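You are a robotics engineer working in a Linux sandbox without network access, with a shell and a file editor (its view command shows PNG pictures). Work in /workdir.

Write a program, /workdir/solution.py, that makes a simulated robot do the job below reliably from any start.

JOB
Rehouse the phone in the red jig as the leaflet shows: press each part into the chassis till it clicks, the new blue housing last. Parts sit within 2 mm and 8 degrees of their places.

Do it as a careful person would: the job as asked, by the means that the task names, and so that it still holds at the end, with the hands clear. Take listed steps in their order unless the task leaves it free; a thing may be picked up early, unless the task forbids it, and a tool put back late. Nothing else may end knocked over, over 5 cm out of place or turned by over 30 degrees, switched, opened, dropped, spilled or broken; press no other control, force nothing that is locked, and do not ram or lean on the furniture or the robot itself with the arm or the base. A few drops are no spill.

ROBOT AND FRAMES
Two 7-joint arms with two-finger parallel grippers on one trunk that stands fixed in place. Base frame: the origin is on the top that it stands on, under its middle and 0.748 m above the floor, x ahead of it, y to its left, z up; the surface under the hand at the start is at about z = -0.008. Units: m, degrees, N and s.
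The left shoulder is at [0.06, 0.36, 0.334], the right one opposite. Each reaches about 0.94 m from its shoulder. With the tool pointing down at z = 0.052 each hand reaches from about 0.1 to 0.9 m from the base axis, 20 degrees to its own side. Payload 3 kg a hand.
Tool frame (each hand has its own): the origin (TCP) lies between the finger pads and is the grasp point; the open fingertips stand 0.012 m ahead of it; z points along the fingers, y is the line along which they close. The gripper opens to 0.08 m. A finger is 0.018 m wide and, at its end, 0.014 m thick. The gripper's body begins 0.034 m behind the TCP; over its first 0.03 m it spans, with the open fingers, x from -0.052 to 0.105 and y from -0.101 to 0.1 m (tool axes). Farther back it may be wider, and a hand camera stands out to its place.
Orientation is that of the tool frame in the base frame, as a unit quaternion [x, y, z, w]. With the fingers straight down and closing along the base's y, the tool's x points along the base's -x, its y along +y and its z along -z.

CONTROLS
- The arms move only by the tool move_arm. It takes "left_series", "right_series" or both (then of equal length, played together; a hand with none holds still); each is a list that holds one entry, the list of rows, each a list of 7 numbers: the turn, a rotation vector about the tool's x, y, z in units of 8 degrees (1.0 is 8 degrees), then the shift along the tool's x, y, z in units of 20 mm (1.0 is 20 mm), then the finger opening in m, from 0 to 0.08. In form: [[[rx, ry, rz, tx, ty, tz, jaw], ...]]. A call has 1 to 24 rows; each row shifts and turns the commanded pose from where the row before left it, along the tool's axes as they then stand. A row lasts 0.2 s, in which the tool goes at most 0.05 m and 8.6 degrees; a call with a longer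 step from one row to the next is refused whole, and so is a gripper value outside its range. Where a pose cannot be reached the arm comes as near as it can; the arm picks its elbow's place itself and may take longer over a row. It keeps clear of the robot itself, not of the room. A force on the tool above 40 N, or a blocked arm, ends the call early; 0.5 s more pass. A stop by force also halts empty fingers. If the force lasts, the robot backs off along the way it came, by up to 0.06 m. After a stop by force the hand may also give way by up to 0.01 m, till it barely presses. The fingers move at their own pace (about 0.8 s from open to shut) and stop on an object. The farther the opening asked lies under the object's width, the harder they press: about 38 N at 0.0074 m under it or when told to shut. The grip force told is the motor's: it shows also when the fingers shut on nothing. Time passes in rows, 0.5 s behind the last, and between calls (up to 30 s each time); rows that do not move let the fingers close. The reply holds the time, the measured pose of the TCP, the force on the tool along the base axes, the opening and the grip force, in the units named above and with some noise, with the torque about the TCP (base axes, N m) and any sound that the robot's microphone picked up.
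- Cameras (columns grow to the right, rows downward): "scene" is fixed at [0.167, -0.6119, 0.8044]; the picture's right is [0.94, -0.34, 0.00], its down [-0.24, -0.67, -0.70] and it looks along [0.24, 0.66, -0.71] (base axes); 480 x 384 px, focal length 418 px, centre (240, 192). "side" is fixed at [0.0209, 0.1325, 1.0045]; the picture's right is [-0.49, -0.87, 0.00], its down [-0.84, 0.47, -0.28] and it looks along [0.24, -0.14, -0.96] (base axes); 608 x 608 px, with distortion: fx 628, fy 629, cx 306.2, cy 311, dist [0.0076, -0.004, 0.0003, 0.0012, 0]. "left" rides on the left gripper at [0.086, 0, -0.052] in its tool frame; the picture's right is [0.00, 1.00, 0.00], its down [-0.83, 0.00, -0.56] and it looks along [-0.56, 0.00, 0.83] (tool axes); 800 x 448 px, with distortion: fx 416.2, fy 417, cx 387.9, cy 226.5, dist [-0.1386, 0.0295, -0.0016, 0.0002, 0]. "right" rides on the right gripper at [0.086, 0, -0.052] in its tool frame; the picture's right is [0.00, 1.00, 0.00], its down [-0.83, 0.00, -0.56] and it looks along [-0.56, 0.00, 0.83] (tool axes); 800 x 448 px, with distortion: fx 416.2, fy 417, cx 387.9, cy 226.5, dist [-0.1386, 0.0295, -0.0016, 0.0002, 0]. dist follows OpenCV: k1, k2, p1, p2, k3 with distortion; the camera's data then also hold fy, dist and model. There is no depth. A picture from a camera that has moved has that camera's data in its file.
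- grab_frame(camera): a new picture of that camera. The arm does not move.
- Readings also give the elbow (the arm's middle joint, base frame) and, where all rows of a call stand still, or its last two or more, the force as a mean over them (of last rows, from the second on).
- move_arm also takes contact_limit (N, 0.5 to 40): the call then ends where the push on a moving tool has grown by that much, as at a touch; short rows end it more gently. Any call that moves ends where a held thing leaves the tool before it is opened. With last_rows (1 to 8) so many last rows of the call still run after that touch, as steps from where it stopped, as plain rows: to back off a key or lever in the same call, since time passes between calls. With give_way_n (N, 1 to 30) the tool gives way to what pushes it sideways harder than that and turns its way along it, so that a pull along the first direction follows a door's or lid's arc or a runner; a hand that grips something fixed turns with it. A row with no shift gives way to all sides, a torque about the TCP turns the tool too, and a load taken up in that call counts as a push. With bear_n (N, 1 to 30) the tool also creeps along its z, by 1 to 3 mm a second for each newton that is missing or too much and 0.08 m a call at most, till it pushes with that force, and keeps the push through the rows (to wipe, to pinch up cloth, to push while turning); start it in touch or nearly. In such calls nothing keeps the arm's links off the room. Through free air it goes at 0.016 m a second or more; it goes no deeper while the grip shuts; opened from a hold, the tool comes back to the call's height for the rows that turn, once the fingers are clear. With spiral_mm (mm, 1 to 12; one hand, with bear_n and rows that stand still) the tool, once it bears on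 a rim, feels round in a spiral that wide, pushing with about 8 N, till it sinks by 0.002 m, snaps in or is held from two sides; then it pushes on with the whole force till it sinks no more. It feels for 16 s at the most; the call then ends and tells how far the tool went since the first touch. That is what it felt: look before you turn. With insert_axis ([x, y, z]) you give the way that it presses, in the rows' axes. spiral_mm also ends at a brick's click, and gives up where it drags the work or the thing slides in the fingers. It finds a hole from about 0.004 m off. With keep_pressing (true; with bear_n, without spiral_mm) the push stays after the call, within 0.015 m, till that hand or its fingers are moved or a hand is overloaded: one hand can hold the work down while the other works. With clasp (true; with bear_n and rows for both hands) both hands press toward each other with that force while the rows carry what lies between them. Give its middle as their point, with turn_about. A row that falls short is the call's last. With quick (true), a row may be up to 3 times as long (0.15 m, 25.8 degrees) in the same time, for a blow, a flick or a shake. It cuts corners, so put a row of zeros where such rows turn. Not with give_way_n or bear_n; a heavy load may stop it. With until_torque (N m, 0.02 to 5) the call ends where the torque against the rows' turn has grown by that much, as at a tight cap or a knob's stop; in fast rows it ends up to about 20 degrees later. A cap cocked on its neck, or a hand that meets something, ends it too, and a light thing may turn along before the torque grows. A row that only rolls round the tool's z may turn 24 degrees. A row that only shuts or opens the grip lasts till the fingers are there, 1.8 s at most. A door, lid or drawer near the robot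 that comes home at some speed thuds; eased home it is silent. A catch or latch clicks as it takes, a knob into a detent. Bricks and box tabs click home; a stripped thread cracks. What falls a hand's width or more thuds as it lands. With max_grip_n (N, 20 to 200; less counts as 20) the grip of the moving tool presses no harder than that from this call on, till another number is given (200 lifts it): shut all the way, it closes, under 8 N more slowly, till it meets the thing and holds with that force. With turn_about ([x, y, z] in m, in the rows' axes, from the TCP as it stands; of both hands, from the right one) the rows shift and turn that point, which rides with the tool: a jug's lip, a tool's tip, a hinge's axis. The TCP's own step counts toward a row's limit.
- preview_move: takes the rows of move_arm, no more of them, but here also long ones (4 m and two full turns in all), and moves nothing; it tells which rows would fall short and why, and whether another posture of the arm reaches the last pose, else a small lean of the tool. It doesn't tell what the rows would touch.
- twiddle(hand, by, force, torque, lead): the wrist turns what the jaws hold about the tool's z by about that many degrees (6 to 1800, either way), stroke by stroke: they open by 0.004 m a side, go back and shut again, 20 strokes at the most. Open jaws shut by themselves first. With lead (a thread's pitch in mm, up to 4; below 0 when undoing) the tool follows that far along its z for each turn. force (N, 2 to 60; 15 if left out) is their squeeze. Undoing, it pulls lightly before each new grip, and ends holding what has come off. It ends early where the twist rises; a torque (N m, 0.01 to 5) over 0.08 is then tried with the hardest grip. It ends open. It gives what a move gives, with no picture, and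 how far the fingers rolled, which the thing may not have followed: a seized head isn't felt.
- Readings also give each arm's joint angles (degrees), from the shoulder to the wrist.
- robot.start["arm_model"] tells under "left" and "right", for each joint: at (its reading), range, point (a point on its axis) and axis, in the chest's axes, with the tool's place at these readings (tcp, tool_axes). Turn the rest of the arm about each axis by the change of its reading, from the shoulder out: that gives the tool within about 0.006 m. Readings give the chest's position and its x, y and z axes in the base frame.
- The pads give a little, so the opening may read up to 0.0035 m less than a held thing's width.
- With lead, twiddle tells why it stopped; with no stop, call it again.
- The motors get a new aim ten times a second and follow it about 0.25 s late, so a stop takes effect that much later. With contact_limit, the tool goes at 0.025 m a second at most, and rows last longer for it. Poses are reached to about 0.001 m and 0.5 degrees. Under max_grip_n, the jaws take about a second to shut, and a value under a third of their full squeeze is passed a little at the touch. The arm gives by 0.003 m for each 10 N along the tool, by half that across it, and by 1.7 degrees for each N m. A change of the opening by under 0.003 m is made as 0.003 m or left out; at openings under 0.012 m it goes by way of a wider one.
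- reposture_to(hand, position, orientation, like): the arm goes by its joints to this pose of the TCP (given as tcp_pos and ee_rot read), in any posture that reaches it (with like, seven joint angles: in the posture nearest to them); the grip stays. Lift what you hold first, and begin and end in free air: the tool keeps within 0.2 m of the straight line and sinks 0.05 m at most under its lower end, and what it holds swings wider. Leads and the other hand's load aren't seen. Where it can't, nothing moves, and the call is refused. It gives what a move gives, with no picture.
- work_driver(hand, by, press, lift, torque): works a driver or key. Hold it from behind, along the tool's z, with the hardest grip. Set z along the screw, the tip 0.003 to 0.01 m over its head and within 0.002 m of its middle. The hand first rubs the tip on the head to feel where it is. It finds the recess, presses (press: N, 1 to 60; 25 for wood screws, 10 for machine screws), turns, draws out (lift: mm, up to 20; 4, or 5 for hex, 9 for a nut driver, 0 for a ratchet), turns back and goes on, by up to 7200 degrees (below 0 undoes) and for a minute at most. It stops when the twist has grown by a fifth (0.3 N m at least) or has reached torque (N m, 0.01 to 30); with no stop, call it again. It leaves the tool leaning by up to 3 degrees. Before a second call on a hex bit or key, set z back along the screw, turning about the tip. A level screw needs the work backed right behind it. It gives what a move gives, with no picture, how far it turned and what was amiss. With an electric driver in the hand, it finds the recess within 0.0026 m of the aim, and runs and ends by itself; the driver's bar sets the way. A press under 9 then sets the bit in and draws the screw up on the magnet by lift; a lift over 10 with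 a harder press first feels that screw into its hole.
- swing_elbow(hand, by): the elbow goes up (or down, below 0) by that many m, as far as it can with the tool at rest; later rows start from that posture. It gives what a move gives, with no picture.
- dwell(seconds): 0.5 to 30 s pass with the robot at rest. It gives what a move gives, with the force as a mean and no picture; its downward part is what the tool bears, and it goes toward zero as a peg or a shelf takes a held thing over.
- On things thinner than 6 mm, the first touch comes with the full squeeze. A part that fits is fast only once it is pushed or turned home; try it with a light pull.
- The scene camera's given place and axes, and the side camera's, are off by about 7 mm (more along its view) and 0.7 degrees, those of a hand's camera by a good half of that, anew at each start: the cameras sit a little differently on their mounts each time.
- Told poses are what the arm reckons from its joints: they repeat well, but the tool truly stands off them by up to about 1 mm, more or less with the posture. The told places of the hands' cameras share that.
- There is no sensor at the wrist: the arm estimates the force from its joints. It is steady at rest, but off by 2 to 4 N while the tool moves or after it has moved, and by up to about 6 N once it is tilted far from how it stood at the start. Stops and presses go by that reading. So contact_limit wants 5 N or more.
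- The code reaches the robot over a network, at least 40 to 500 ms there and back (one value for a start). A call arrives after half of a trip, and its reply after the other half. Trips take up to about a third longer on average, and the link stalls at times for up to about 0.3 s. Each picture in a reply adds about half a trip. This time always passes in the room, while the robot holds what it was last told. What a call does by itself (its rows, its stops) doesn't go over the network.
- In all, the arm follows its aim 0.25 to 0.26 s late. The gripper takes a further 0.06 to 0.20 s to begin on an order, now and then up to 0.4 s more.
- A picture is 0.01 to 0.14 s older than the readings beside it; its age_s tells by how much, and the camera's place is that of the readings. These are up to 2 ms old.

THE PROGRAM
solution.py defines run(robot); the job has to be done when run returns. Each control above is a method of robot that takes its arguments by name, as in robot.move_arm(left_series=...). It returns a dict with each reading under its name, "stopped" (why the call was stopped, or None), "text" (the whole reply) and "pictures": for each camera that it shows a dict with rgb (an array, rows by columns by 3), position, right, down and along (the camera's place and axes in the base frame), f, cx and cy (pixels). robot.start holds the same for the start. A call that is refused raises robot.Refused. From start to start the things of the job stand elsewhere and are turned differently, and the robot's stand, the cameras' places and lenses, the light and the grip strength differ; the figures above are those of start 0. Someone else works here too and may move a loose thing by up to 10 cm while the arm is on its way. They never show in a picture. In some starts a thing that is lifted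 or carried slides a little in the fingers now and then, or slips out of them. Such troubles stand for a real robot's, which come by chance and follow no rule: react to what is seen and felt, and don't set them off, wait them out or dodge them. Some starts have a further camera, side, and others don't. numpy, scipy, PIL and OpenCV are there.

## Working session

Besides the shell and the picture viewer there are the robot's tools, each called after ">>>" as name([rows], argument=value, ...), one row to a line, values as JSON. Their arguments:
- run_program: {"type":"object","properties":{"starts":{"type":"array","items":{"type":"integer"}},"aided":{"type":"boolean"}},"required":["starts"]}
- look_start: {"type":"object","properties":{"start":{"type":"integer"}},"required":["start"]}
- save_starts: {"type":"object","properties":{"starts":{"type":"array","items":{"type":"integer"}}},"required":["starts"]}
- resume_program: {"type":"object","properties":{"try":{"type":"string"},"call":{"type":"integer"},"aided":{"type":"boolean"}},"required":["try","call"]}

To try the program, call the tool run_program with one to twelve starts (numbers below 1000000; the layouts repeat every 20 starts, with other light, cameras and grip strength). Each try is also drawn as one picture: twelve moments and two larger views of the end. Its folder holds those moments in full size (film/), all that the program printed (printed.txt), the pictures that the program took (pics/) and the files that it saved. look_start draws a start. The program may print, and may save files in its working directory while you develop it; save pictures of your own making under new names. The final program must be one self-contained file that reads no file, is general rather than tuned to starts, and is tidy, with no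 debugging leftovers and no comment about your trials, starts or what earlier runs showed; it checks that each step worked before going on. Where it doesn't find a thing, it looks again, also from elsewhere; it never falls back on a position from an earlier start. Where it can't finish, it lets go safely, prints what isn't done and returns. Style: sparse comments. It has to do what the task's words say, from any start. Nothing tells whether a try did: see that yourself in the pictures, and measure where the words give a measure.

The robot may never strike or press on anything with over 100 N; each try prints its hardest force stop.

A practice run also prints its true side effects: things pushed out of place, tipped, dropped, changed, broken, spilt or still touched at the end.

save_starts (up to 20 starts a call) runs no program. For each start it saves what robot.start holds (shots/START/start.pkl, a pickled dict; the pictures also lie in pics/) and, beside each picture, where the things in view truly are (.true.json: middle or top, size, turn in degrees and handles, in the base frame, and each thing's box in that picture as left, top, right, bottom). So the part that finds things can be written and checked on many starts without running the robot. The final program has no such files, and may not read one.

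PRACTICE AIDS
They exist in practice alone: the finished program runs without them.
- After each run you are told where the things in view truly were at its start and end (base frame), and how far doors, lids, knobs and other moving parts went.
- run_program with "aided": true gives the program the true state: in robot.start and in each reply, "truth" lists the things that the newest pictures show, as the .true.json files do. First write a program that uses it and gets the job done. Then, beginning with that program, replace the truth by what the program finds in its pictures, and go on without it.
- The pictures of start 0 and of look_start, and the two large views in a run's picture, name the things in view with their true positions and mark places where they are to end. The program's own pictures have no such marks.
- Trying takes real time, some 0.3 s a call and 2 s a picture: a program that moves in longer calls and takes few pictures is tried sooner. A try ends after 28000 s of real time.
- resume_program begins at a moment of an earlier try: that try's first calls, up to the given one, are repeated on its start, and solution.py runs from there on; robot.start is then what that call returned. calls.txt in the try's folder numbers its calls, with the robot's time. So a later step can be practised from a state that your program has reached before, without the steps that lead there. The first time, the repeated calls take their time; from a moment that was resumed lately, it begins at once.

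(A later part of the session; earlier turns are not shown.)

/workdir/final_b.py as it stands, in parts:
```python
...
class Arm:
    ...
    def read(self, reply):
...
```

>>> run_program(starts=[300,301,303,304,305,307,308,310,312,314,317,319])

```text
start 300: the program ran to its end; ended at 663 s after 541 calls; force stops 1, the hardest at 40 N; side effects: none; picture: runs/065_start300/film.png
truly, at the start (base frame, m): blue logic board middle [0.3, -0.16, 0.013], turned -104.0 degrees; green socket board middle [0.242, 0.191, 0.013], turned -85.0 degrees; square camera middle [0.351, 0.222, 0.014], turned -87.0 degrees; gold earpiece middle [0.353, 0.172, 0.013], turned -89.0 degrees; white headphone jack middle [0.356, 0.122, 0.014], turned -84.0 degrees; round vibration motor middle [0.296, 0.219, 0.013], turned -86.0 degrees; long loudspeaker middle [0.298, 0.169, 0.013], turned -88.0 degrees; orange link strip middle [0.273, 0.113, 0.013], turned -90.0 degrees; black board shield middle [0.241, -0.149, 0.013], turned -99.0 degrees; small phone battery middle [0.174, -0.136, 0.014], turned -101.0 degrees; new blue housing middle [0.216, -0.24, 0.015], turned -103.0 degrees; phone leaflet middle [0.529, 0.156, 0.131], turned -80.0 degrees; blue charging board middle [0.338, 0.317, 0.04], turned -84.0 degrees; small parts mat middle [0.298, 0.169, 0.004], turned -87.0 degrees; silver torch lens middle [0.281, 0.312, 0.016], turned -84.0 degrees; white sleeve middle [0.357, 0.455, 0.028], turned -84.0 degrees
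truly, at the end (base frame, m): blue logic board middle [0.317, 0.005, 0.012], turned -84.0 degrees; green socket board middle [0.234, -0.003, 0.013], turned -84.0 degrees; square camera middle [0.336, 0.024, 0.014], turned -84.0 degrees; gold earpiece middle [0.337, 0.007, 0.013], turned -84.0 degrees; white headphone jack middle [0.339, -0.01, 0.013], turned -85.0 degrees; round vibration motor middle [0.245, 0.019, 0.013], turned -83.0 degrees; long loudspeaker middle [0.247, -0.002, 0.013], turned -84.0 degrees; orange link strip middle [0.274, -0.02, 0.012], turned -84.0 degrees; black board shield middle [0.317, 0.005, 0.014], turned -84.0 degrees; small phone battery middle [0.277, 0.006, 0.013], turned -84.0 degrees; new blue housing middle [0.287, 0.002, 0.015], turned -84.0 degrees; white sleeve middle [0.357, 0.455, 0.028], turned -84.0 degrees; blue charging board middle [0.338, 0.317, 0.04], turned -84.0 degrees; power bank leaflet middle [0.508, 0.642, 0.131], turned -84.0 degrees; black top panel middle [0.267, 0.446, 0.002], turned -84.0 degrees; silver torch lens middle [0.281, 0.312, 0.016], turned -84.0 degrees
The logic board is not in yet: stopped in row 5 (left hand): the held thing left the tool; the commanded pose is now the measured one
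The logic board is not in yet: the fingers missed it
The phone is rehoused.

start 301: the program ran to its end; ended at 868 s after 585 calls; force stops 1, the hardest at 40 N; side effects: none; picture: runs/065_start301/film.png
truly, at the start (base frame, m): blue logic board middle [0.287, -0.114, 0.011], turned -66.0 degrees; green socket board middle [0.304, 0.208, 0.011], turned -99.0 degrees; square camera middle [0.417, 0.211, 0.013], turned -101.0 degrees; gold earpiece middle [0.407, 0.162, 0.011], turned -103.0 degrees; white headphone jack middle [0.397, 0.113, 0.012], turned -98.0 degrees; round vibration motor middle [0.363, 0.222, 0.011], turned -100.0 degrees; long loudspeaker middle [0.353, 0.172, 0.012], turned -102.0 degrees; orange link strip middle [0.315, 0.125, 0.011], turned -104.0 degrees; black board shield middle [0.233, -0.141, 0.011], turned -61.0 degrees; small phone battery middle [0.172, -0.171, 0.012], turned -63.0 degrees; new blue housing middle [0.268, -0.228, 0.013], turned -65.0 degrees; phone leaflet middle [0.592, 0.02, 0.129], turned -86.0 degrees; blue charging board middle [0.349, 0.328, 0.038], turned -85.0 degrees; small parts mat middle [0.353, 0.172, 0.003], turned -101.0 degrees; silver torch lens middle [0.291, 0.324, 0.014], turned -85.0 degrees; peg holder middle [0.282, 0.323, 0.004], turned -85.0 degrees
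truly, at the end (base frame, m): blue logic board middle [0.325, 0.016, 0.011], turned -85.0 degrees; green socket board middle [0.242, 0.009, 0.011], turned -84.0 degrees; square camera middle [0.344, 0.035, 0.012], turned -85.0 degrees; gold earpiece middle [0.345, 0.018, 0.011], turned -85.0 degrees; white headphone jack middle [0.347, 0.001, 0.011], turned -84.0 degrees; round vibration motor middle [0.253, 0.03, 0.011], turned -59.0 degrees; long loudspeaker middle [0.254, 0.01, 0.011], turned -86.0 degrees; orange link strip middle [0.281, -0.009, 0.011], turned -85.0 degrees; black board shield middle [0.325, 0.016, 0.012], turned -85.0 degrees; small phone battery middle [0.285, 0.018, 0.011], turned -85.0 degrees; new blue housing middle [0.294, 0.013, 0.013], turned -85.0 degrees; white sleeve middle [0.369, 0.466, 0.026], turned -85.0 degrees; blue charging board middle [0.349, 0.328, 0.038], turned -85.0 degrees; power bank leaflet middle [0.521, 0.651, 0.129], turned -85.0 degrees; black top panel middle [0.279, 0.458, 0.001], turned -85.0 degrees; silver torch lens middle [0.291, 0.324, 0.014], turned -85.0 degrees
The motor is not in yet: it does not lie in its pocket
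The motor is not in yet: it does not lie in its pocket
The motor is not in yet: the fingers missed it
The link strip is not in yet: stopped in row 8 (right hand): the held thing left the tool; the commanded pose is now the measured one
The battery is not in yet: stopped in row 5 (left hand): the held thing left the tool; the commanded pose is now the measured one
The phone is rehoused.

start 303: the program ran to its end; ended at 647 s after 547 calls; force stops 1, the hardest at 40 N; side effects: none; picture: runs/065_start303/film.png
truly, at the start (base frame, m): blue logic board middle [0.311, -0.123, 0.011], turned -63.0 degrees; green socket board middle [0.18, 0.178, 0.011], turned -96.0 degrees; square camera middle [0.292, 0.187, 0.013], turned -98.0 degrees; gold earpiece middle [0.285, 0.138, 0.011], turned -100.0 degrees; white headphone jack middle [0.278, 0.088, 0.012], turned -95.0 degrees; round vibration motor middle [0.238, 0.195, 0.011], turned -97.0 degrees; long loudspeaker middle [0.231, 0.146, 0.012], turned -99.0 degrees; orange link strip middle [0.195, 0.096, 0.011], turned -101.0 degrees; black board shield middle [0.259, -0.152, 0.011], turned -58.0 degrees; small phone battery middle [0.199, -0.186, 0.012], turned -60.0 degrees; new blue housing middle [0.299, -0.238, 0.013], turned -62.0 degrees; phone leaflet middle [0.561, -0.005, 0.129], turned -81.0 degrees; blue charging board middle [0.356, 0.302, 0.038], turned -89.0 degrees; silver torch lens middle [0.298, 0.302, 0.014], turned -89.0 degrees; white sleeve middle [0.386, 0.438, 0.026], turned -89.0 degrees; large parts mat middle [0.276, -0.198, 0.006], turned -60.0 degrees
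truly, at the end (base frame, m): blue logic board middle [0.309, -0.007, 0.011], turned -89.0 degrees; green socket board middle [0.226, -0.009, 0.011], turned -89.0 degrees; square camera middle [0.329, 0.01, 0.012], turned -90.0 degrees; gold earpiece middle [0.33, -0.007, 0.011], turned -89.0 degrees; white headphone jack middle [0.33, -0.024, 0.011], turned -89.0 degrees; round vibration motor middle [0.238, 0.012, 0.011], turned -88.0 degrees; long loudspeaker middle [0.239, -0.009, 0.011], turned -89.0 degrees; orange link strip middle [0.264, -0.029, 0.011], turned -89.0 degrees; black board shield middle [0.309, -0.007, 0.012], turned -89.0 degrees; small phone battery middle [0.27, -0.002, 0.011], turned -89.0 degrees; new blue housing middle [0.279, -0.008, 0.013], turned -89.0 degrees; white sleeve middle [0.386, 0.438, 0.026], turned -89.0 degrees; blue charging board middle [0.356, 0.302, 0.038], turned -89.0 degrees; power bank leaflet middle [0.551, 0.612, 0.129], turned -89.0 degrees; black top panel middle [0.296, 0.436, 0.001], turned -89.0 degrees; power bank base middle [0.292, 0.607, 0.023], turned -89.0 degrees
The jack is not in yet: it did not click
The phone is rehoused.

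start 304: the program ran to its end; ended at 737 s after 578 calls; force stops 1, the hardest at 40 N; side effects: none; picture: runs/065_start304/film.png
truly, at the start (base frame, m): blue logic board middle [0.212, -0.148, 0.008], turned -101.0 degrees; green socket board middle [0.065, 0.215, 0.008], turned -101.0 degrees; square camera middle [0.178, 0.215, 0.01], turned -103.0 degrees; gold earpiece middle [0.167, 0.166, 0.009], turned -105.0 degrees; white headphone jack middle [0.156, 0.117, 0.009], turned -100.0 degrees; long loudspeaker middle [0.113, 0.178, 0.009], turned -104.0 degrees; orange link strip middle [0.074, 0.132, 0.008], turned -106.0 degrees; black board shield middle [0.153, -0.14, 0.009], turned -96.0 degrees; small phone battery middle [0.084, -0.13, 0.009], turned -98.0 degrees; new blue housing middle [0.132, -0.232, 0.011], turned -100.0 degrees; blue charging board middle [0.317, 0.323, 0.036], turned -92.0 degrees; white sleeve middle [0.355, 0.457, 0.023], turned -92.0 degrees; phone leaflet middle [0.509, -0.019, 0.126], turned -86.0 degrees; power bank leaflet middle [0.53, 0.622, 0.126], turned -92.0 degrees; silver torch lens middle [0.259, 0.327, 0.011], turned -92.0 degrees; peg holder middle [0.249, 0.327, 0.001], turned -92.0 degrees
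truly, at the end (base frame, m): blue logic board middle [0.252, 0.017, 0.008], turned -92.0 degrees; green socket board middle [0.169, 0.02, 0.008], turned -92.0 degrees; square camera middle [0.274, 0.034, 0.009], turned -92.0 degrees; gold earpiece middle [0.273, 0.017, 0.008], turned -92.0 degrees; white headphone jack middle [0.272, 0.0, 0.008], turned -92.0 degrees; long loudspeaker middle [0.182, 0.02, 0.008], turned -92.0 degrees; orange link strip middle [0.206, -0.002, 0.008], turned -92.0 degrees; black board shield middle [0.252, 0.017, 0.009], turned -92.0 degrees; small phone battery middle [0.213, 0.025, 0.009], turned -92.0 degrees; new blue housing middle [0.222, 0.018, 0.01], turned -92.0 degrees; blue charging board middle [0.317, 0.323, 0.036], turned -92.0 degrees; white sleeve middle [0.355, 0.457, 0.023], turned -92.0 degrees; power bank leaflet middle [0.53, 0.622, 0.126], turned -92.0 degrees; black top panel middle [0.265, 0.461, -0.002], turned -92.0 degrees; silver torch lens middle [0.259, 0.327, 0.011], turned -92.0 degrees; blue port bung middle [0.22, 0.352, 0.011], turned -92.0 degrees
The phone is rehoused.

start 305: the program ran to its end; ended at 636 s after 447 calls; force stops 0; side effects: none; picture: runs/065_start305/film.png
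truly, at the start (base frame, m): blue logic board middle [0.357, -0.108, 0.013], turned -97.0 degrees; green socket board middle [0.188, 0.199, 0.013], turned -96.0 degrees; square camera middle [0.3, 0.208, 0.014], turned -98.0 degrees; gold earpiece middle [0.293, 0.158, 0.013], turned -100.0 degrees; white headphone jack middle [0.286, 0.109, 0.013], turned -95.0 degrees; round vibration motor middle [0.246, 0.216, 0.013], turned -97.0 degrees; long loudspeaker middle [0.239, 0.166, 0.013], turned -99.0 degrees; orange link strip middle [0.203, 0.117, 0.013], turned -101.0 degrees; black board shield middle [0.297, -0.103, 0.013], turned -92.0 degrees; small phone battery middle [0.228, -0.099, 0.014], turned -94.0 degrees; new blue housing middle [0.282, -0.197, 0.015], turned -96.0 degrees; blue charging board middle [0.378, 0.32, 0.04], turned -94.0 degrees; phone leaflet middle [0.529, -0.004, 0.13], turned -93.0 degrees; white sleeve middle [0.421, 0.452, 0.028], turned -94.0 degrees; power bank leaflet middle [0.602, 0.61, 0.13], turned -94.0 degrees; silver torch lens middle [0.32, 0.326, 0.016], turned -94.0 degrees
truly, at the end (base frame, m): blue logic board middle [0.301, 0.016, 0.012], turned -94.0 degrees; green socket board middle [0.218, 0.022, 0.012], turned -94.0 degrees; square camera middle [0.323, 0.032, 0.014], turned -94.0 degrees; gold earpiece middle [0.322, 0.015, 0.013], turned -94.0 degrees; white headphone jack middle [0.32, -0.002, 0.013], turned -95.0 degrees; round vibration motor middle [0.233, 0.042, 0.012], turned -93.0 degrees; long loudspeaker middle [0.231, 0.021, 0.013], turned -94.0 degrees; orange link strip middle [0.254, -0.001, 0.012], turned -94.0 degrees; black board shield middle [0.301, 0.016, 0.014], turned -95.0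 degrees; small phone battery middle [0.262, 0.025, 0.013], turned -94.0 degrees; new blue housing middle [0.271, 0.018, 0.015], turned -94.0 degrees; white sleeve middle [0.421, 0.452, 0.028], turned -94.0 degrees; blue charging board middle [0.378, 0.32, 0.04], turned -94.0 degrees; black top panel middle [0.331, 0.459, 0.002], turned -94.0 degrees; silver torch lens middle [0.32, 0.326, 0.016], turned -94.0 degrees; blue port bung middle [0.282, 0.352, 0.016], turned -94.0 degrees
The phone is rehoused.

start 307: the program ran to its end; ended at 674 s after 502 calls; force stops 1, the hardest at 40 N; side effects: none; picture: runs/065_start307/film.png
truly, at the start (base frame, m): blue logic board middle [0.335, -0.144, 0.015], turned -120.0 degrees; green socket board middle [0.251, 0.257, 0.015], turned -97.0 degrees; square camera middle [0.363, 0.265, 0.016], turned -99.0 degrees; gold earpiece middle [0.356, 0.216, 0.015], turned -101.0 degrees; white headphone jack middle [0.348, 0.167, 0.015], turned -96.0 degrees; round vibration motor middle [0.309, 0.274, 0.015], turned -98.0 degrees; long loudspeaker middle [0.301, 0.224, 0.015], turned -100.0 degrees; orange link strip middle [0.266, 0.175, 0.015], turned -102.0 degrees; black board shield middle [0.281, -0.117, 0.015], turned -115.0 degrees; small phone battery middle [0.219, -0.086, 0.016], turned -117.0 degrees; new blue housing middle [0.232, -0.197, 0.017], turned -119.0 degrees; blue charging board middle [0.418, 0.356, 0.042], turned -96.0 degrees; white sleeve middle [0.465, 0.487, 0.03], turned -96.0 degrees; silver torch lens middle [0.36, 0.364, 0.017], turned -96.0 degrees; peg holder middle [0.35, 0.365, 0.008], turned -96.0 degrees; blue port bung middle [0.318, 0.345, 0.017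], turned -96.0 degrees
truly, at the end (base frame, m): blue logic board middle [0.331, 0.055, 0.014], turned -97.0 degrees; green socket board middle [0.248, 0.065, 0.014], turned -96.0 degrees; square camera middle [0.353, 0.07, 0.016], turned -95.0 degrees; gold earpiece middle [0.351, 0.053, 0.015], turned -97.0 degrees; white headphone jack middle [0.349, 0.036, 0.015], turned -96.0 degrees; round vibration motor middle [0.263, 0.084, 0.014], turned -96.0 degrees; long loudspeaker middle [0.261, 0.063, 0.015], turned -96.0 degrees; orange link strip middle [0.283, 0.04, 0.014], turned -96.0 degrees; black board shield middle [0.331, 0.055, 0.016], turned -97.0 degrees; small phone battery middle [0.292, 0.066, 0.015], turned -96.0 degrees; new blue housing middle [0.301, 0.059, 0.017], turned -97.0 degrees; white sleeve middle [0.465, 0.487, 0.03], turned -96.0 degrees; blue charging board middle [0.418, 0.356, 0.042], turned -96.0 degrees; black top panel middle [0.375, 0.497, 0.004], turned -96.0 degrees; blue port bung middle [0.323, 0.391, 0.017], turned -96.0 degrees; orange cell spacer middle [0.29, 0.506, 0.006], turned -96.0 degrees
The phone is rehoused.

start 308: the program ran to its end; ended at 571 s after 451 calls; force stops 1, the hardest at 43 N; side effects: none; picture: runs/065_start308/film.png
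truly, at the start (base frame, m): blue logic board middle [0.307, -0.077, 0.014], turned -100.0 degrees; green socket board middle [0.252, 0.233, 0.014], turned -99.0 degrees; square camera middle [0.365, 0.237, 0.015], turned -101.0 degrees; gold earpiece middle [0.355, 0.187, 0.014], turned -103.0 degrees; white headphone jack middle [0.345, 0.138, 0.014], turned -98.0 degrees; round vibration motor middle [0.311, 0.247, 0.014], turned -100.0 degrees; long loudspeaker middle [0.301, 0.198, 0.014], turned -102.0 degrees; orange link strip middle [0.263, 0.15, 0.014], turned -104.0 degrees; black board shield middle [0.247, -0.069, 0.014], turned -95.0 degrees; small phone battery middle [0.179, -0.061, 0.015], turned -97.0 degrees; new blue housing middle [0.227, -0.162, 0.016], turned -99.0 degrees; phone leaflet middle [0.519, -0.059, 0.131], turned -89.0 degrees; blue charging board middle [0.398, 0.349, 0.041], turned -91.0 degrees; white sleeve middle [0.432, 0.484, 0.029], turned -91.0 degrees; silver torch lens middle [0.34, 0.352, 0.016], turned -91.0 degrees; peg holder middle [0.33, 0.352, 0.007], turned -91.0 degrees
truly, at the end (base frame, m): blue logic board middle [0.342, 0.042, 0.013], turned -91.0 degrees; green socket board middle [0.259, 0.043, 0.013], turned -91.0 degrees; square camera middle [0.363, 0.059, 0.015], turned -91.0 degrees; gold earpiece middle [0.362, 0.042, 0.014], turned -91.0 degrees; white headphone jack middle [0.362, 0.025, 0.014], turned -91.0 degrees; round vibration motor middle [0.272, 0.063, 0.013], turned -89.0 degrees; long loudspeaker middle [0.271, 0.042, 0.014], turned -91.0 degrees; orange link strip middle [0.296, 0.021, 0.013], turned -91.0 degrees; black board shield middle [0.342, 0.042, 0.015], turned -91.0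 degrees; small phone battery middle [0.302, 0.048, 0.014], turned -91.0 degrees; new blue housing middle [0.311, 0.042, 0.016], turned -91.0 degrees; white sleeve middle [0.432, 0.484, 0.029], turned -91.0 degrees; blue charging board middle [0.398, 0.349, 0.041], turned -91.0 degrees; black top panel middle [0.342, 0.485, 0.003], turned -91.0 degrees; blue port bung middle [0.301, 0.375, 0.016], turned -91.0 degrees; silver torch lens middle [0.34, 0.352, 0.016], turned -91.0 degrees
The phone is rehoused.

start 310: the program ran to its end; ended at 736 s after 520 calls; force stops 0; side effects: none; picture: runs/065_start310/film.png
truly, at the start (base frame, m): blue logic board middle [0.328, -0.146, 0.012], turned -66.0 degrees; green socket board middle [0.27, 0.142, 0.012], turned -89.0 degrees; square camera middle [0.38, 0.164, 0.014], turned -91.0 degrees; gold earpiece middle [0.379, 0.114, 0.012], turned -93.0 degrees; white headphone jack middle [0.378, 0.064, 0.013], turned -88.0 degrees; round vibration motor middle [0.325, 0.165, 0.012], turned -90.0 degrees; long loudspeaker middle [0.324, 0.115, 0.013], turned -92.0 degrees; orange link strip middle [0.295, 0.062, 0.012], turned -94.0 degrees; black board shield middle [0.274, -0.173, 0.013], turned -61.0 degrees; small phone battery middle [0.213, -0.204, 0.013], turned -63.0 degrees; new blue housing middle [0.309, -0.261, 0.014], turned -65.0 degrees; phone leaflet middle [0.567, 0.064, 0.13], turned -89.0 degrees; blue charging board middle [0.361, 0.284, 0.039], turned -85.0 degrees; large parts mat middle [0.289, -0.22, 0.007], turned -63.0 degrees; small parts mat middle [0.324, 0.115, 0.004], turned -91.0 degrees; silver torch lens middle [0.303, 0.28, 0.015], turned -85.0 degrees
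truly, at the end (base frame, m): blue logic board middle [0.336, -0.028, 0.012], turned -85.0 degrees; green socket board middle [0.253, -0.035, 0.012], turned -85.0 degrees; square camera middle [0.355, -0.009, 0.013], turned -84.0 degrees; gold earpiece middle [0.356, -0.026, 0.012], turned -85.0 degrees; white headphone jack middle [0.358, -0.043, 0.012], turned -85.0 degrees; round vibration motor middle [0.264, -0.013, 0.012], turned -83.0 degrees; long loudspeaker middle [0.266, -0.034, 0.012], turned -85.0 degrees; orange link strip middle [0.293, -0.053, 0.012], turned -85.0 degrees; black board shield middle [0.336, -0.028, 0.013], turned -84.0 degrees; small phone battery middle [0.296, -0.026, 0.012], turned -85.0 degrees; new blue housing middle [0.306, -0.031, 0.014], turned -85.0 degrees; white sleeve middle [0.381, 0.422, 0.027], turned -85.0 degrees; power bank leaflet middle [0.534, 0.607, 0.13], turned -85.0 degrees; blue charging board middle [0.361, 0.284, 0.039], turned -85.0 degrees; black top panel middle [0.291, 0.414, 0.002], turned -85.0 degrees; power bank base middle [0.276, 0.584, 0.024], turned -85.0 degrees
The socket board is not in yet: stopped in row 5 (right hand): the held thing left the tool; the commanded pose is now the measured one
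The shield is not in yet: stopped in row 4 (left hand): the held thing left the tool; the commanded pose is now the measured one
The phone is rehoused.

start 312: the program ran to its end; ended at 511 s after 437 calls; force stops 1, the hardest at 40 N; side effects: none; picture: runs/065_start312/film.png
truly, at the start (base frame, m): blue logic board middle [0.33, -0.162, 0.009], turned -95.0 degrees; green socket board middle [0.188, 0.153, 0.009], turned -79.0 degrees; square camera middle [0.293, 0.195, 0.01], turned -81.0 degrees; gold earpiece middle [0.301, 0.146, 0.009], turned -83.0 degrees; white headphone jack middle [0.309, 0.096, 0.01], turned -78.0 degrees; round vibration motor middle [0.239, 0.186, 0.009], turned -80.0 degrees; long loudspeaker middle [0.247, 0.137, 0.009], turned -82.0 degrees; orange link strip middle [0.227, 0.079, 0.009], turned -84.0 degrees; black board shield middle [0.27, -0.16, 0.009], turned -90.0 degrees; small phone battery middle [0.201, -0.158, 0.01], turned -92.0 degrees; new blue housing middle [0.259, -0.253, 0.011], turned -94.0 degrees; phone leaflet middle [0.504, -0.016, 0.127], turned -86.0 degrees; blue charging board middle [0.348, 0.297, 0.036], turned -86.0 degrees; large parts mat middle [0.261, -0.207, 0.004], turned -92.0 degrees; silver torch lens middle [0.29, 0.295, 0.012], turned -86.0 degrees; peg holder middle [0.28, 0.295, 0.002], turned -86.0 degrees
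truly, at the end (base frame, m): blue logic board middle [0.315, -0.013, 0.008], turned -86.0 degrees; green socket board middle [0.232, -0.019, 0.009], turned -86.0 degrees; square camera middle [0.335, 0.005, 0.01], turned -87.0 degrees; gold earpiece middle [0.336, -0.012, 0.009], turned -86.0 degrees; white headphone jack middle [0.337, -0.029, 0.009], turned -86.0 degrees; round vibration motor middle [0.244, 0.003, 0.009], turned -86.0 degrees; long loudspeaker middle [0.245, -0.018, 0.009], turned -86.0 degrees; orange link strip middle [0.271, -0.037, 0.008], turned -87.0 degrees; black board shield middle [0.315, -0.013, 0.01], turned -86.0 degrees; small phone battery middle [0.275, -0.01, 0.009], turned -86.0 degrees; new blue housing middle [0.285, -0.015, 0.011], turned -86.0 degrees; white sleeve middle [0.371, 0.435, 0.024], turned -86.0 degrees; blue charging board middle [0.348, 0.297, 0.036], turned -86.0 degrees; power bank leaflet middle [0.528, 0.617, 0.127], turned -86.0 degrees; black top panel middle [0.281, 0.429, -0.002], turned -86.0 degrees; silver torch lens middle [0.29, 0.295, 0.012], turned -86.0 degrees
The phone is rehoused.

start 314: the program ran to its end; ended at 558 s after 510 calls; force stops 0; side effects: none; picture: runs/065_start314/film.png
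truly, at the start (base frame, m): blue logic board middle [0.265, -0.194, 0.008], turned -128.0 degrees; green socket board middle [0.183, 0.176, 0.008], turned -98.0 degrees; square camera middle [0.295, 0.182, 0.009], turned -100.0 degrees; gold earpiece middle [0.287, 0.133, 0.008], turned -102.0 degrees; white headphone jack middle [0.278, 0.083, 0.009], turned -97.0 degrees; round vibration motor middle [0.241, 0.191, 0.008], turned -99.0 degrees; long loudspeaker middle [0.233, 0.142, 0.008], turned -101.0 degrees; orange link strip middle [0.196, 0.094, 0.008], turned -103.0 degrees; black board shield middle [0.216, -0.159, 0.008], turned -123.0 degrees; small phone battery middle [0.159, -0.12, 0.009], turned -125.0 degrees; new blue housing middle [0.155, -0.232, 0.01], turned -127.0 degrees; phone leaflet middle [0.505, -0.035, 0.126], turned -108.0 degrees; blue charging board middle [0.384, 0.275, 0.035], turned -96.0 degrees; white sleeve middle [0.43, 0.407, 0.023], turned -96.0 degrees; silver torch lens middle [0.326, 0.283, 0.011], turned -96.0 degrees; stripped phone chassis middle [0.268, -0.022, 0.006], turned -96.0 degrees
truly, at the end (base frame, m): blue logic board middle [0.298, -0.025, 0.007], turned -96.0 degrees; green socket board middle [0.216, -0.016, 0.008], turned -96.0 degrees; square camera middle [0.32, -0.01, 0.009], turned -97.0 degrees; gold earpiece middle [0.319, -0.027, 0.008], turned -96.0 degrees; white headphone jack middle [0.317, -0.044, 0.008], turned -96.0 degrees; round vibration motor middle [0.23, 0.003, 0.008], turned -93.0 degrees; long loudspeaker middle [0.228, -0.018, 0.008], turned -96.0 degrees; orange link strip middle [0.251, -0.041, 0.007], turned -96.0 degrees; black board shield middle [0.298, -0.025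, 0.009], turned -96.0 degrees; small phone battery middle [0.26, -0.015, 0.008], turned -96.0 degrees; new blue housing middle [0.268, -0.022, 0.01], turned -96.0 degrees; white sleeve middle [0.43, 0.407, 0.023], turned -96.0 degrees; blue charging board middle [0.384, 0.275, 0.035], turned -96.0 degrees; black top panel middle [0.341, 0.417, -0.003], turned -96.0 degrees; orange cell spacer middle [0.255, 0.426, -0.001], turned -96.0 degrees; blue port bung middle [0.289, 0.311, 0.011], turned -96.0 degrees
The phone is rehoused.

start 317: the program ran to its end; ended at 604 s after 521 calls; force stops 0; side effects: none; picture: runs/065_start317/film.png
truly, at the start (base frame, m): blue logic board middle [0.357, -0.126, 0.005], turned -93.0 degrees; green socket board middle [0.275, 0.215, 0.005], turned -100.0 degrees; square camera middle [0.388, 0.216, 0.007], turned -102.0 degrees; gold earpiece middle [0.378, 0.167, 0.006], turned -104.0 degrees; white headphone jack middle [0.367, 0.118, 0.006], turned -99.0 degrees; round vibration motor middle [0.334, 0.228, 0.005], turned -101.0 degrees; long loudspeaker middle [0.324, 0.179, 0.006], turned -103.0 degrees; orange link strip middle [0.285, 0.132, 0.005], turned -105.0 degrees; black board shield middle [0.297, -0.125, 0.006], turned -88.0 degrees; small phone battery middle [0.228, -0.125, 0.006], turned -90.0 degrees; new blue housing middle [0.288, -0.219, 0.007], turned -92.0 degrees; phone leaflet middle [0.526, 0.0, 0.123], turned -91.0 degrees; blue charging board middle [0.423, 0.331, 0.032], turned -94.0 degrees; white sleeve middle [0.465, 0.464, 0.02], turned -94.0 degrees; silver torch lens middle [0.365, 0.337, 0.008], turned -94.0 degrees; large parts mat middle [0.289, -0.173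, 0.0], turned -90.0 degrees
truly, at the end (base frame, m): blue logic board middle [0.347, 0.028, 0.005], turned -94.0 degrees; green socket board middle [0.264, 0.034, 0.005], turned -94.0 degrees; square camera middle [0.369, 0.043, 0.006], turned -94.0 degrees; gold earpiece middle [0.368, 0.026, 0.005], turned -94.0 degrees; white headphone jack middle [0.366, 0.009, 0.005], turned -96.0 degrees; round vibration motor middle [0.278, 0.054, 0.005], turned -93.0 degrees; long loudspeaker middle [0.277, 0.033, 0.005], turned -95.0 degrees; orange link strip middle [0.3, 0.01, 0.005], turned -95.0 degrees; black board shield middle [0.347, 0.028, 0.006], turned -94.0 degrees; small phone battery middle [0.308, 0.037, 0.006], turned -94.0 degrees; new blue housing middle [0.317, 0.03, 0.007], turned -94.0 degrees; white sleeve middle [0.465, 0.464, 0.02], turned -94.0 degrees; blue charging board middle [0.423, 0.331, 0.032], turned -94.0 degrees; black top panel middle [0.375, 0.471, -0.005], turned -94.0 degrees; orange cell spacer middle [0.289, 0.477, -0.003], turned -94.0 degrees; blue port bung middle [0.327, 0.363, 0.008], turned -94.0 degrees
The logic board is not in yet: stopped in row 5 (right hand): the held thing left the tool; the commanded pose is now the measured one
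The battery is not in yet: stopped in row 3 (left hand): the held thing left the tool; the commanded pose is now the measured one
The phone is rehoused.

start 319: the program ran to its end; ended at 603 s after 443 calls; force stops 2, the hardest at 48 N; side effects: none; picture: runs/065_start319/film.png
truly, at the start (base frame, m): blue logic board middle [0.301, -0.561, 0.015], turned -106.0 degrees; green socket board middle [0.164, -0.221, 0.015], turned -88.0 degrees; square camera middle [0.274, -0.196, 0.016], turned -90.0 degrees; gold earpiece middle [0.274, -0.246, 0.015], turned -92.0 degrees; white headphone jack middle [0.274, -0.296, 0.015], turned -87.0 degrees; round vibration motor middle [0.219, -0.196, 0.015], turned -89.0 degrees; long loudspeaker middle [0.219, -0.246, 0.015], turned -91.0 degrees; orange link strip middle [0.192, -0.3, 0.015], turned -93.0 degrees; black board shield middle [0.243, -0.548, 0.015], turned -101.0 degrees; small phone battery middle [0.176, -0.532, 0.015], turned -103.0 degrees; new blue housing middle [0.214, -0.637, 0.017], turned -105.0 degrees; blue charging board middle [0.366, -0.087, 0.042], turned -86.0 degrees; stripped phone chassis middle [0.306, -0.401, 0.012], turned -86.0 degrees; phone leaflet middle [0.533, -0.522, 0.132], turned -83.0 degrees; white sleeve middle [0.387, 0.05, 0.03], turned -86.0 degrees; silver torch lens middle [0.308, -0.09, 0.017], turned -86.0 degrees
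truly, at the end (base frame, m): blue logic board middle [0.337, -0.399, 0.014], turned -86.0 degrees; green socket board middle [0.254, -0.405, 0.014], turned -86.0 degrees; square camera middle [0.356, -0.38, 0.016], turned -86.0 degrees; gold earpiece middle [0.357, -0.397, 0.014], turned -85.0 degrees; white headphone jack middle [0.359, -0.414, 0.015], turned -86.0 degrees; round vibration motor middle [0.265, -0.384, 0.014], turned -87.0 degrees; long loudspeaker middle [0.267, -0.405, 0.015], turned -85.0 degrees; orange link strip middle [0.293, -0.423, 0.014], turned -86.0 degrees; black board shield middle [0.337, -0.399, 0.016], turned -86.0 degrees; small phone battery middle [0.297, -0.396, 0.015], turned -86.0 degrees; new blue housing middle [0.306, -0.401, 0.016], turned -86.0 degrees; green cell middle [0.335, 0.395, 0.04], turned 55.0 degrees; green cell middle [0.338, 0.346, 0.04], turned -117.0 degrees; green cell middle [0.286, 0.391, 0.04], turned 8.0 degrees; green cell middle [0.289, 0.342, 0.04], turned -164.0 degrees; power bank leaflet middle [0.543, 0.234, 0.132], turned -86.0 degrees
The phone is rehoused.
```

```bash
cd /workdir && cmp solution.py final_b.py && echo same && wc -l solution.py && python -c "import ast;ast.parse(open('solution.py').read());print('parses')" && grep -nE "open\(|imwrite|imread|np\.save|np\.load|pickle|truth" solution.py; grep -n "#" solution.py | head -60; ls runs | grep '^065'
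```

```text
same
1074 solution.py
parses
17:# What a part looks like from above, layer on layer. x is to the right, y toward the phone's top, z up from its foot:
18:# (colour, colour around it, x, y, width, length, corner radius, foot z, top z)
41:# seat: in the chassis's frame; grip: where the fingers take it, in its own frame; press: a point on its top;
42:# jaws: the fingertips' height and the gripped width for each turn of the hand against the part;
43:# slide, skew: how far off its middle, and how far askew, it may be gripped where room is short.
56:PARTS = {  # in the leaflet's order
69:TIPPY = 'jack', 'motor'  # these tilt in their pockets unless they are pressed flat
70:TIP = 12  # from the tool's centre to the fingertips
71:PUSHES = (0, 4), (1, 6), (2, 8), (3, 8, 8), (3, 7, 9.5, 9.5, 9.5)  # depths aimed at; the arm gives about 1 mm for 3 N
72:TABLE, MAT, PEDESTAL = -9.3, -3.3, 3.7  # levels in the chassis's frame
73:# The table, the jig's plate and brackets, the chassis's ribs and rim: x, y, top, width, length
483:HIGH_VIEW, LOW_VIEW = pose(z=-90), pose(10, 0, -16)  # where the hand looks from before a grip
065_start300
065_start301
065_start303
065_start304
065_start305
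065_start307
065_start308
065_start310
065_start312
065_start314
065_start317
065_start319
```

View /workdir/runs/065_start301/film.png

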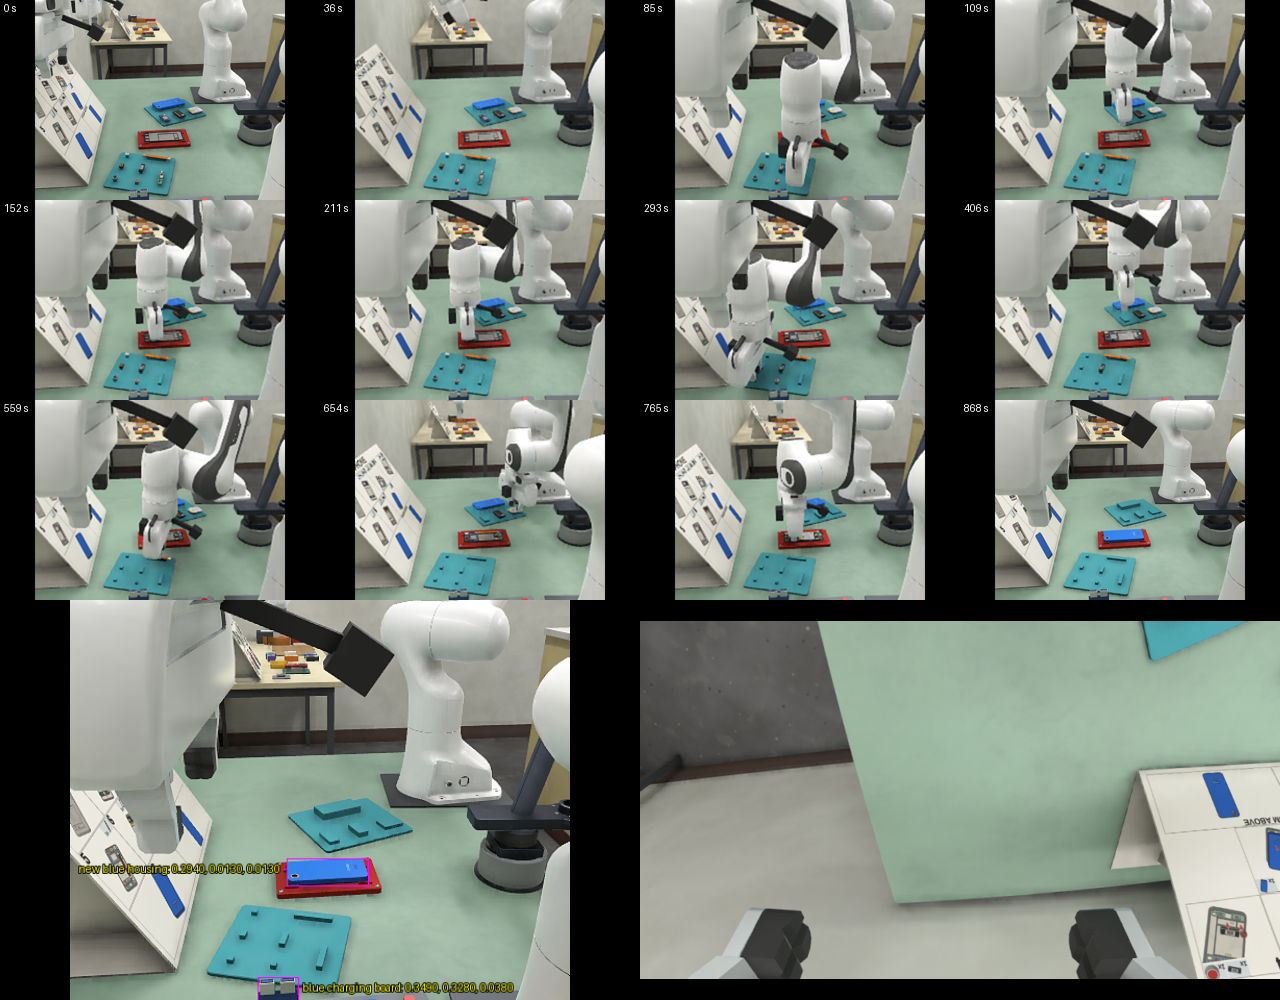

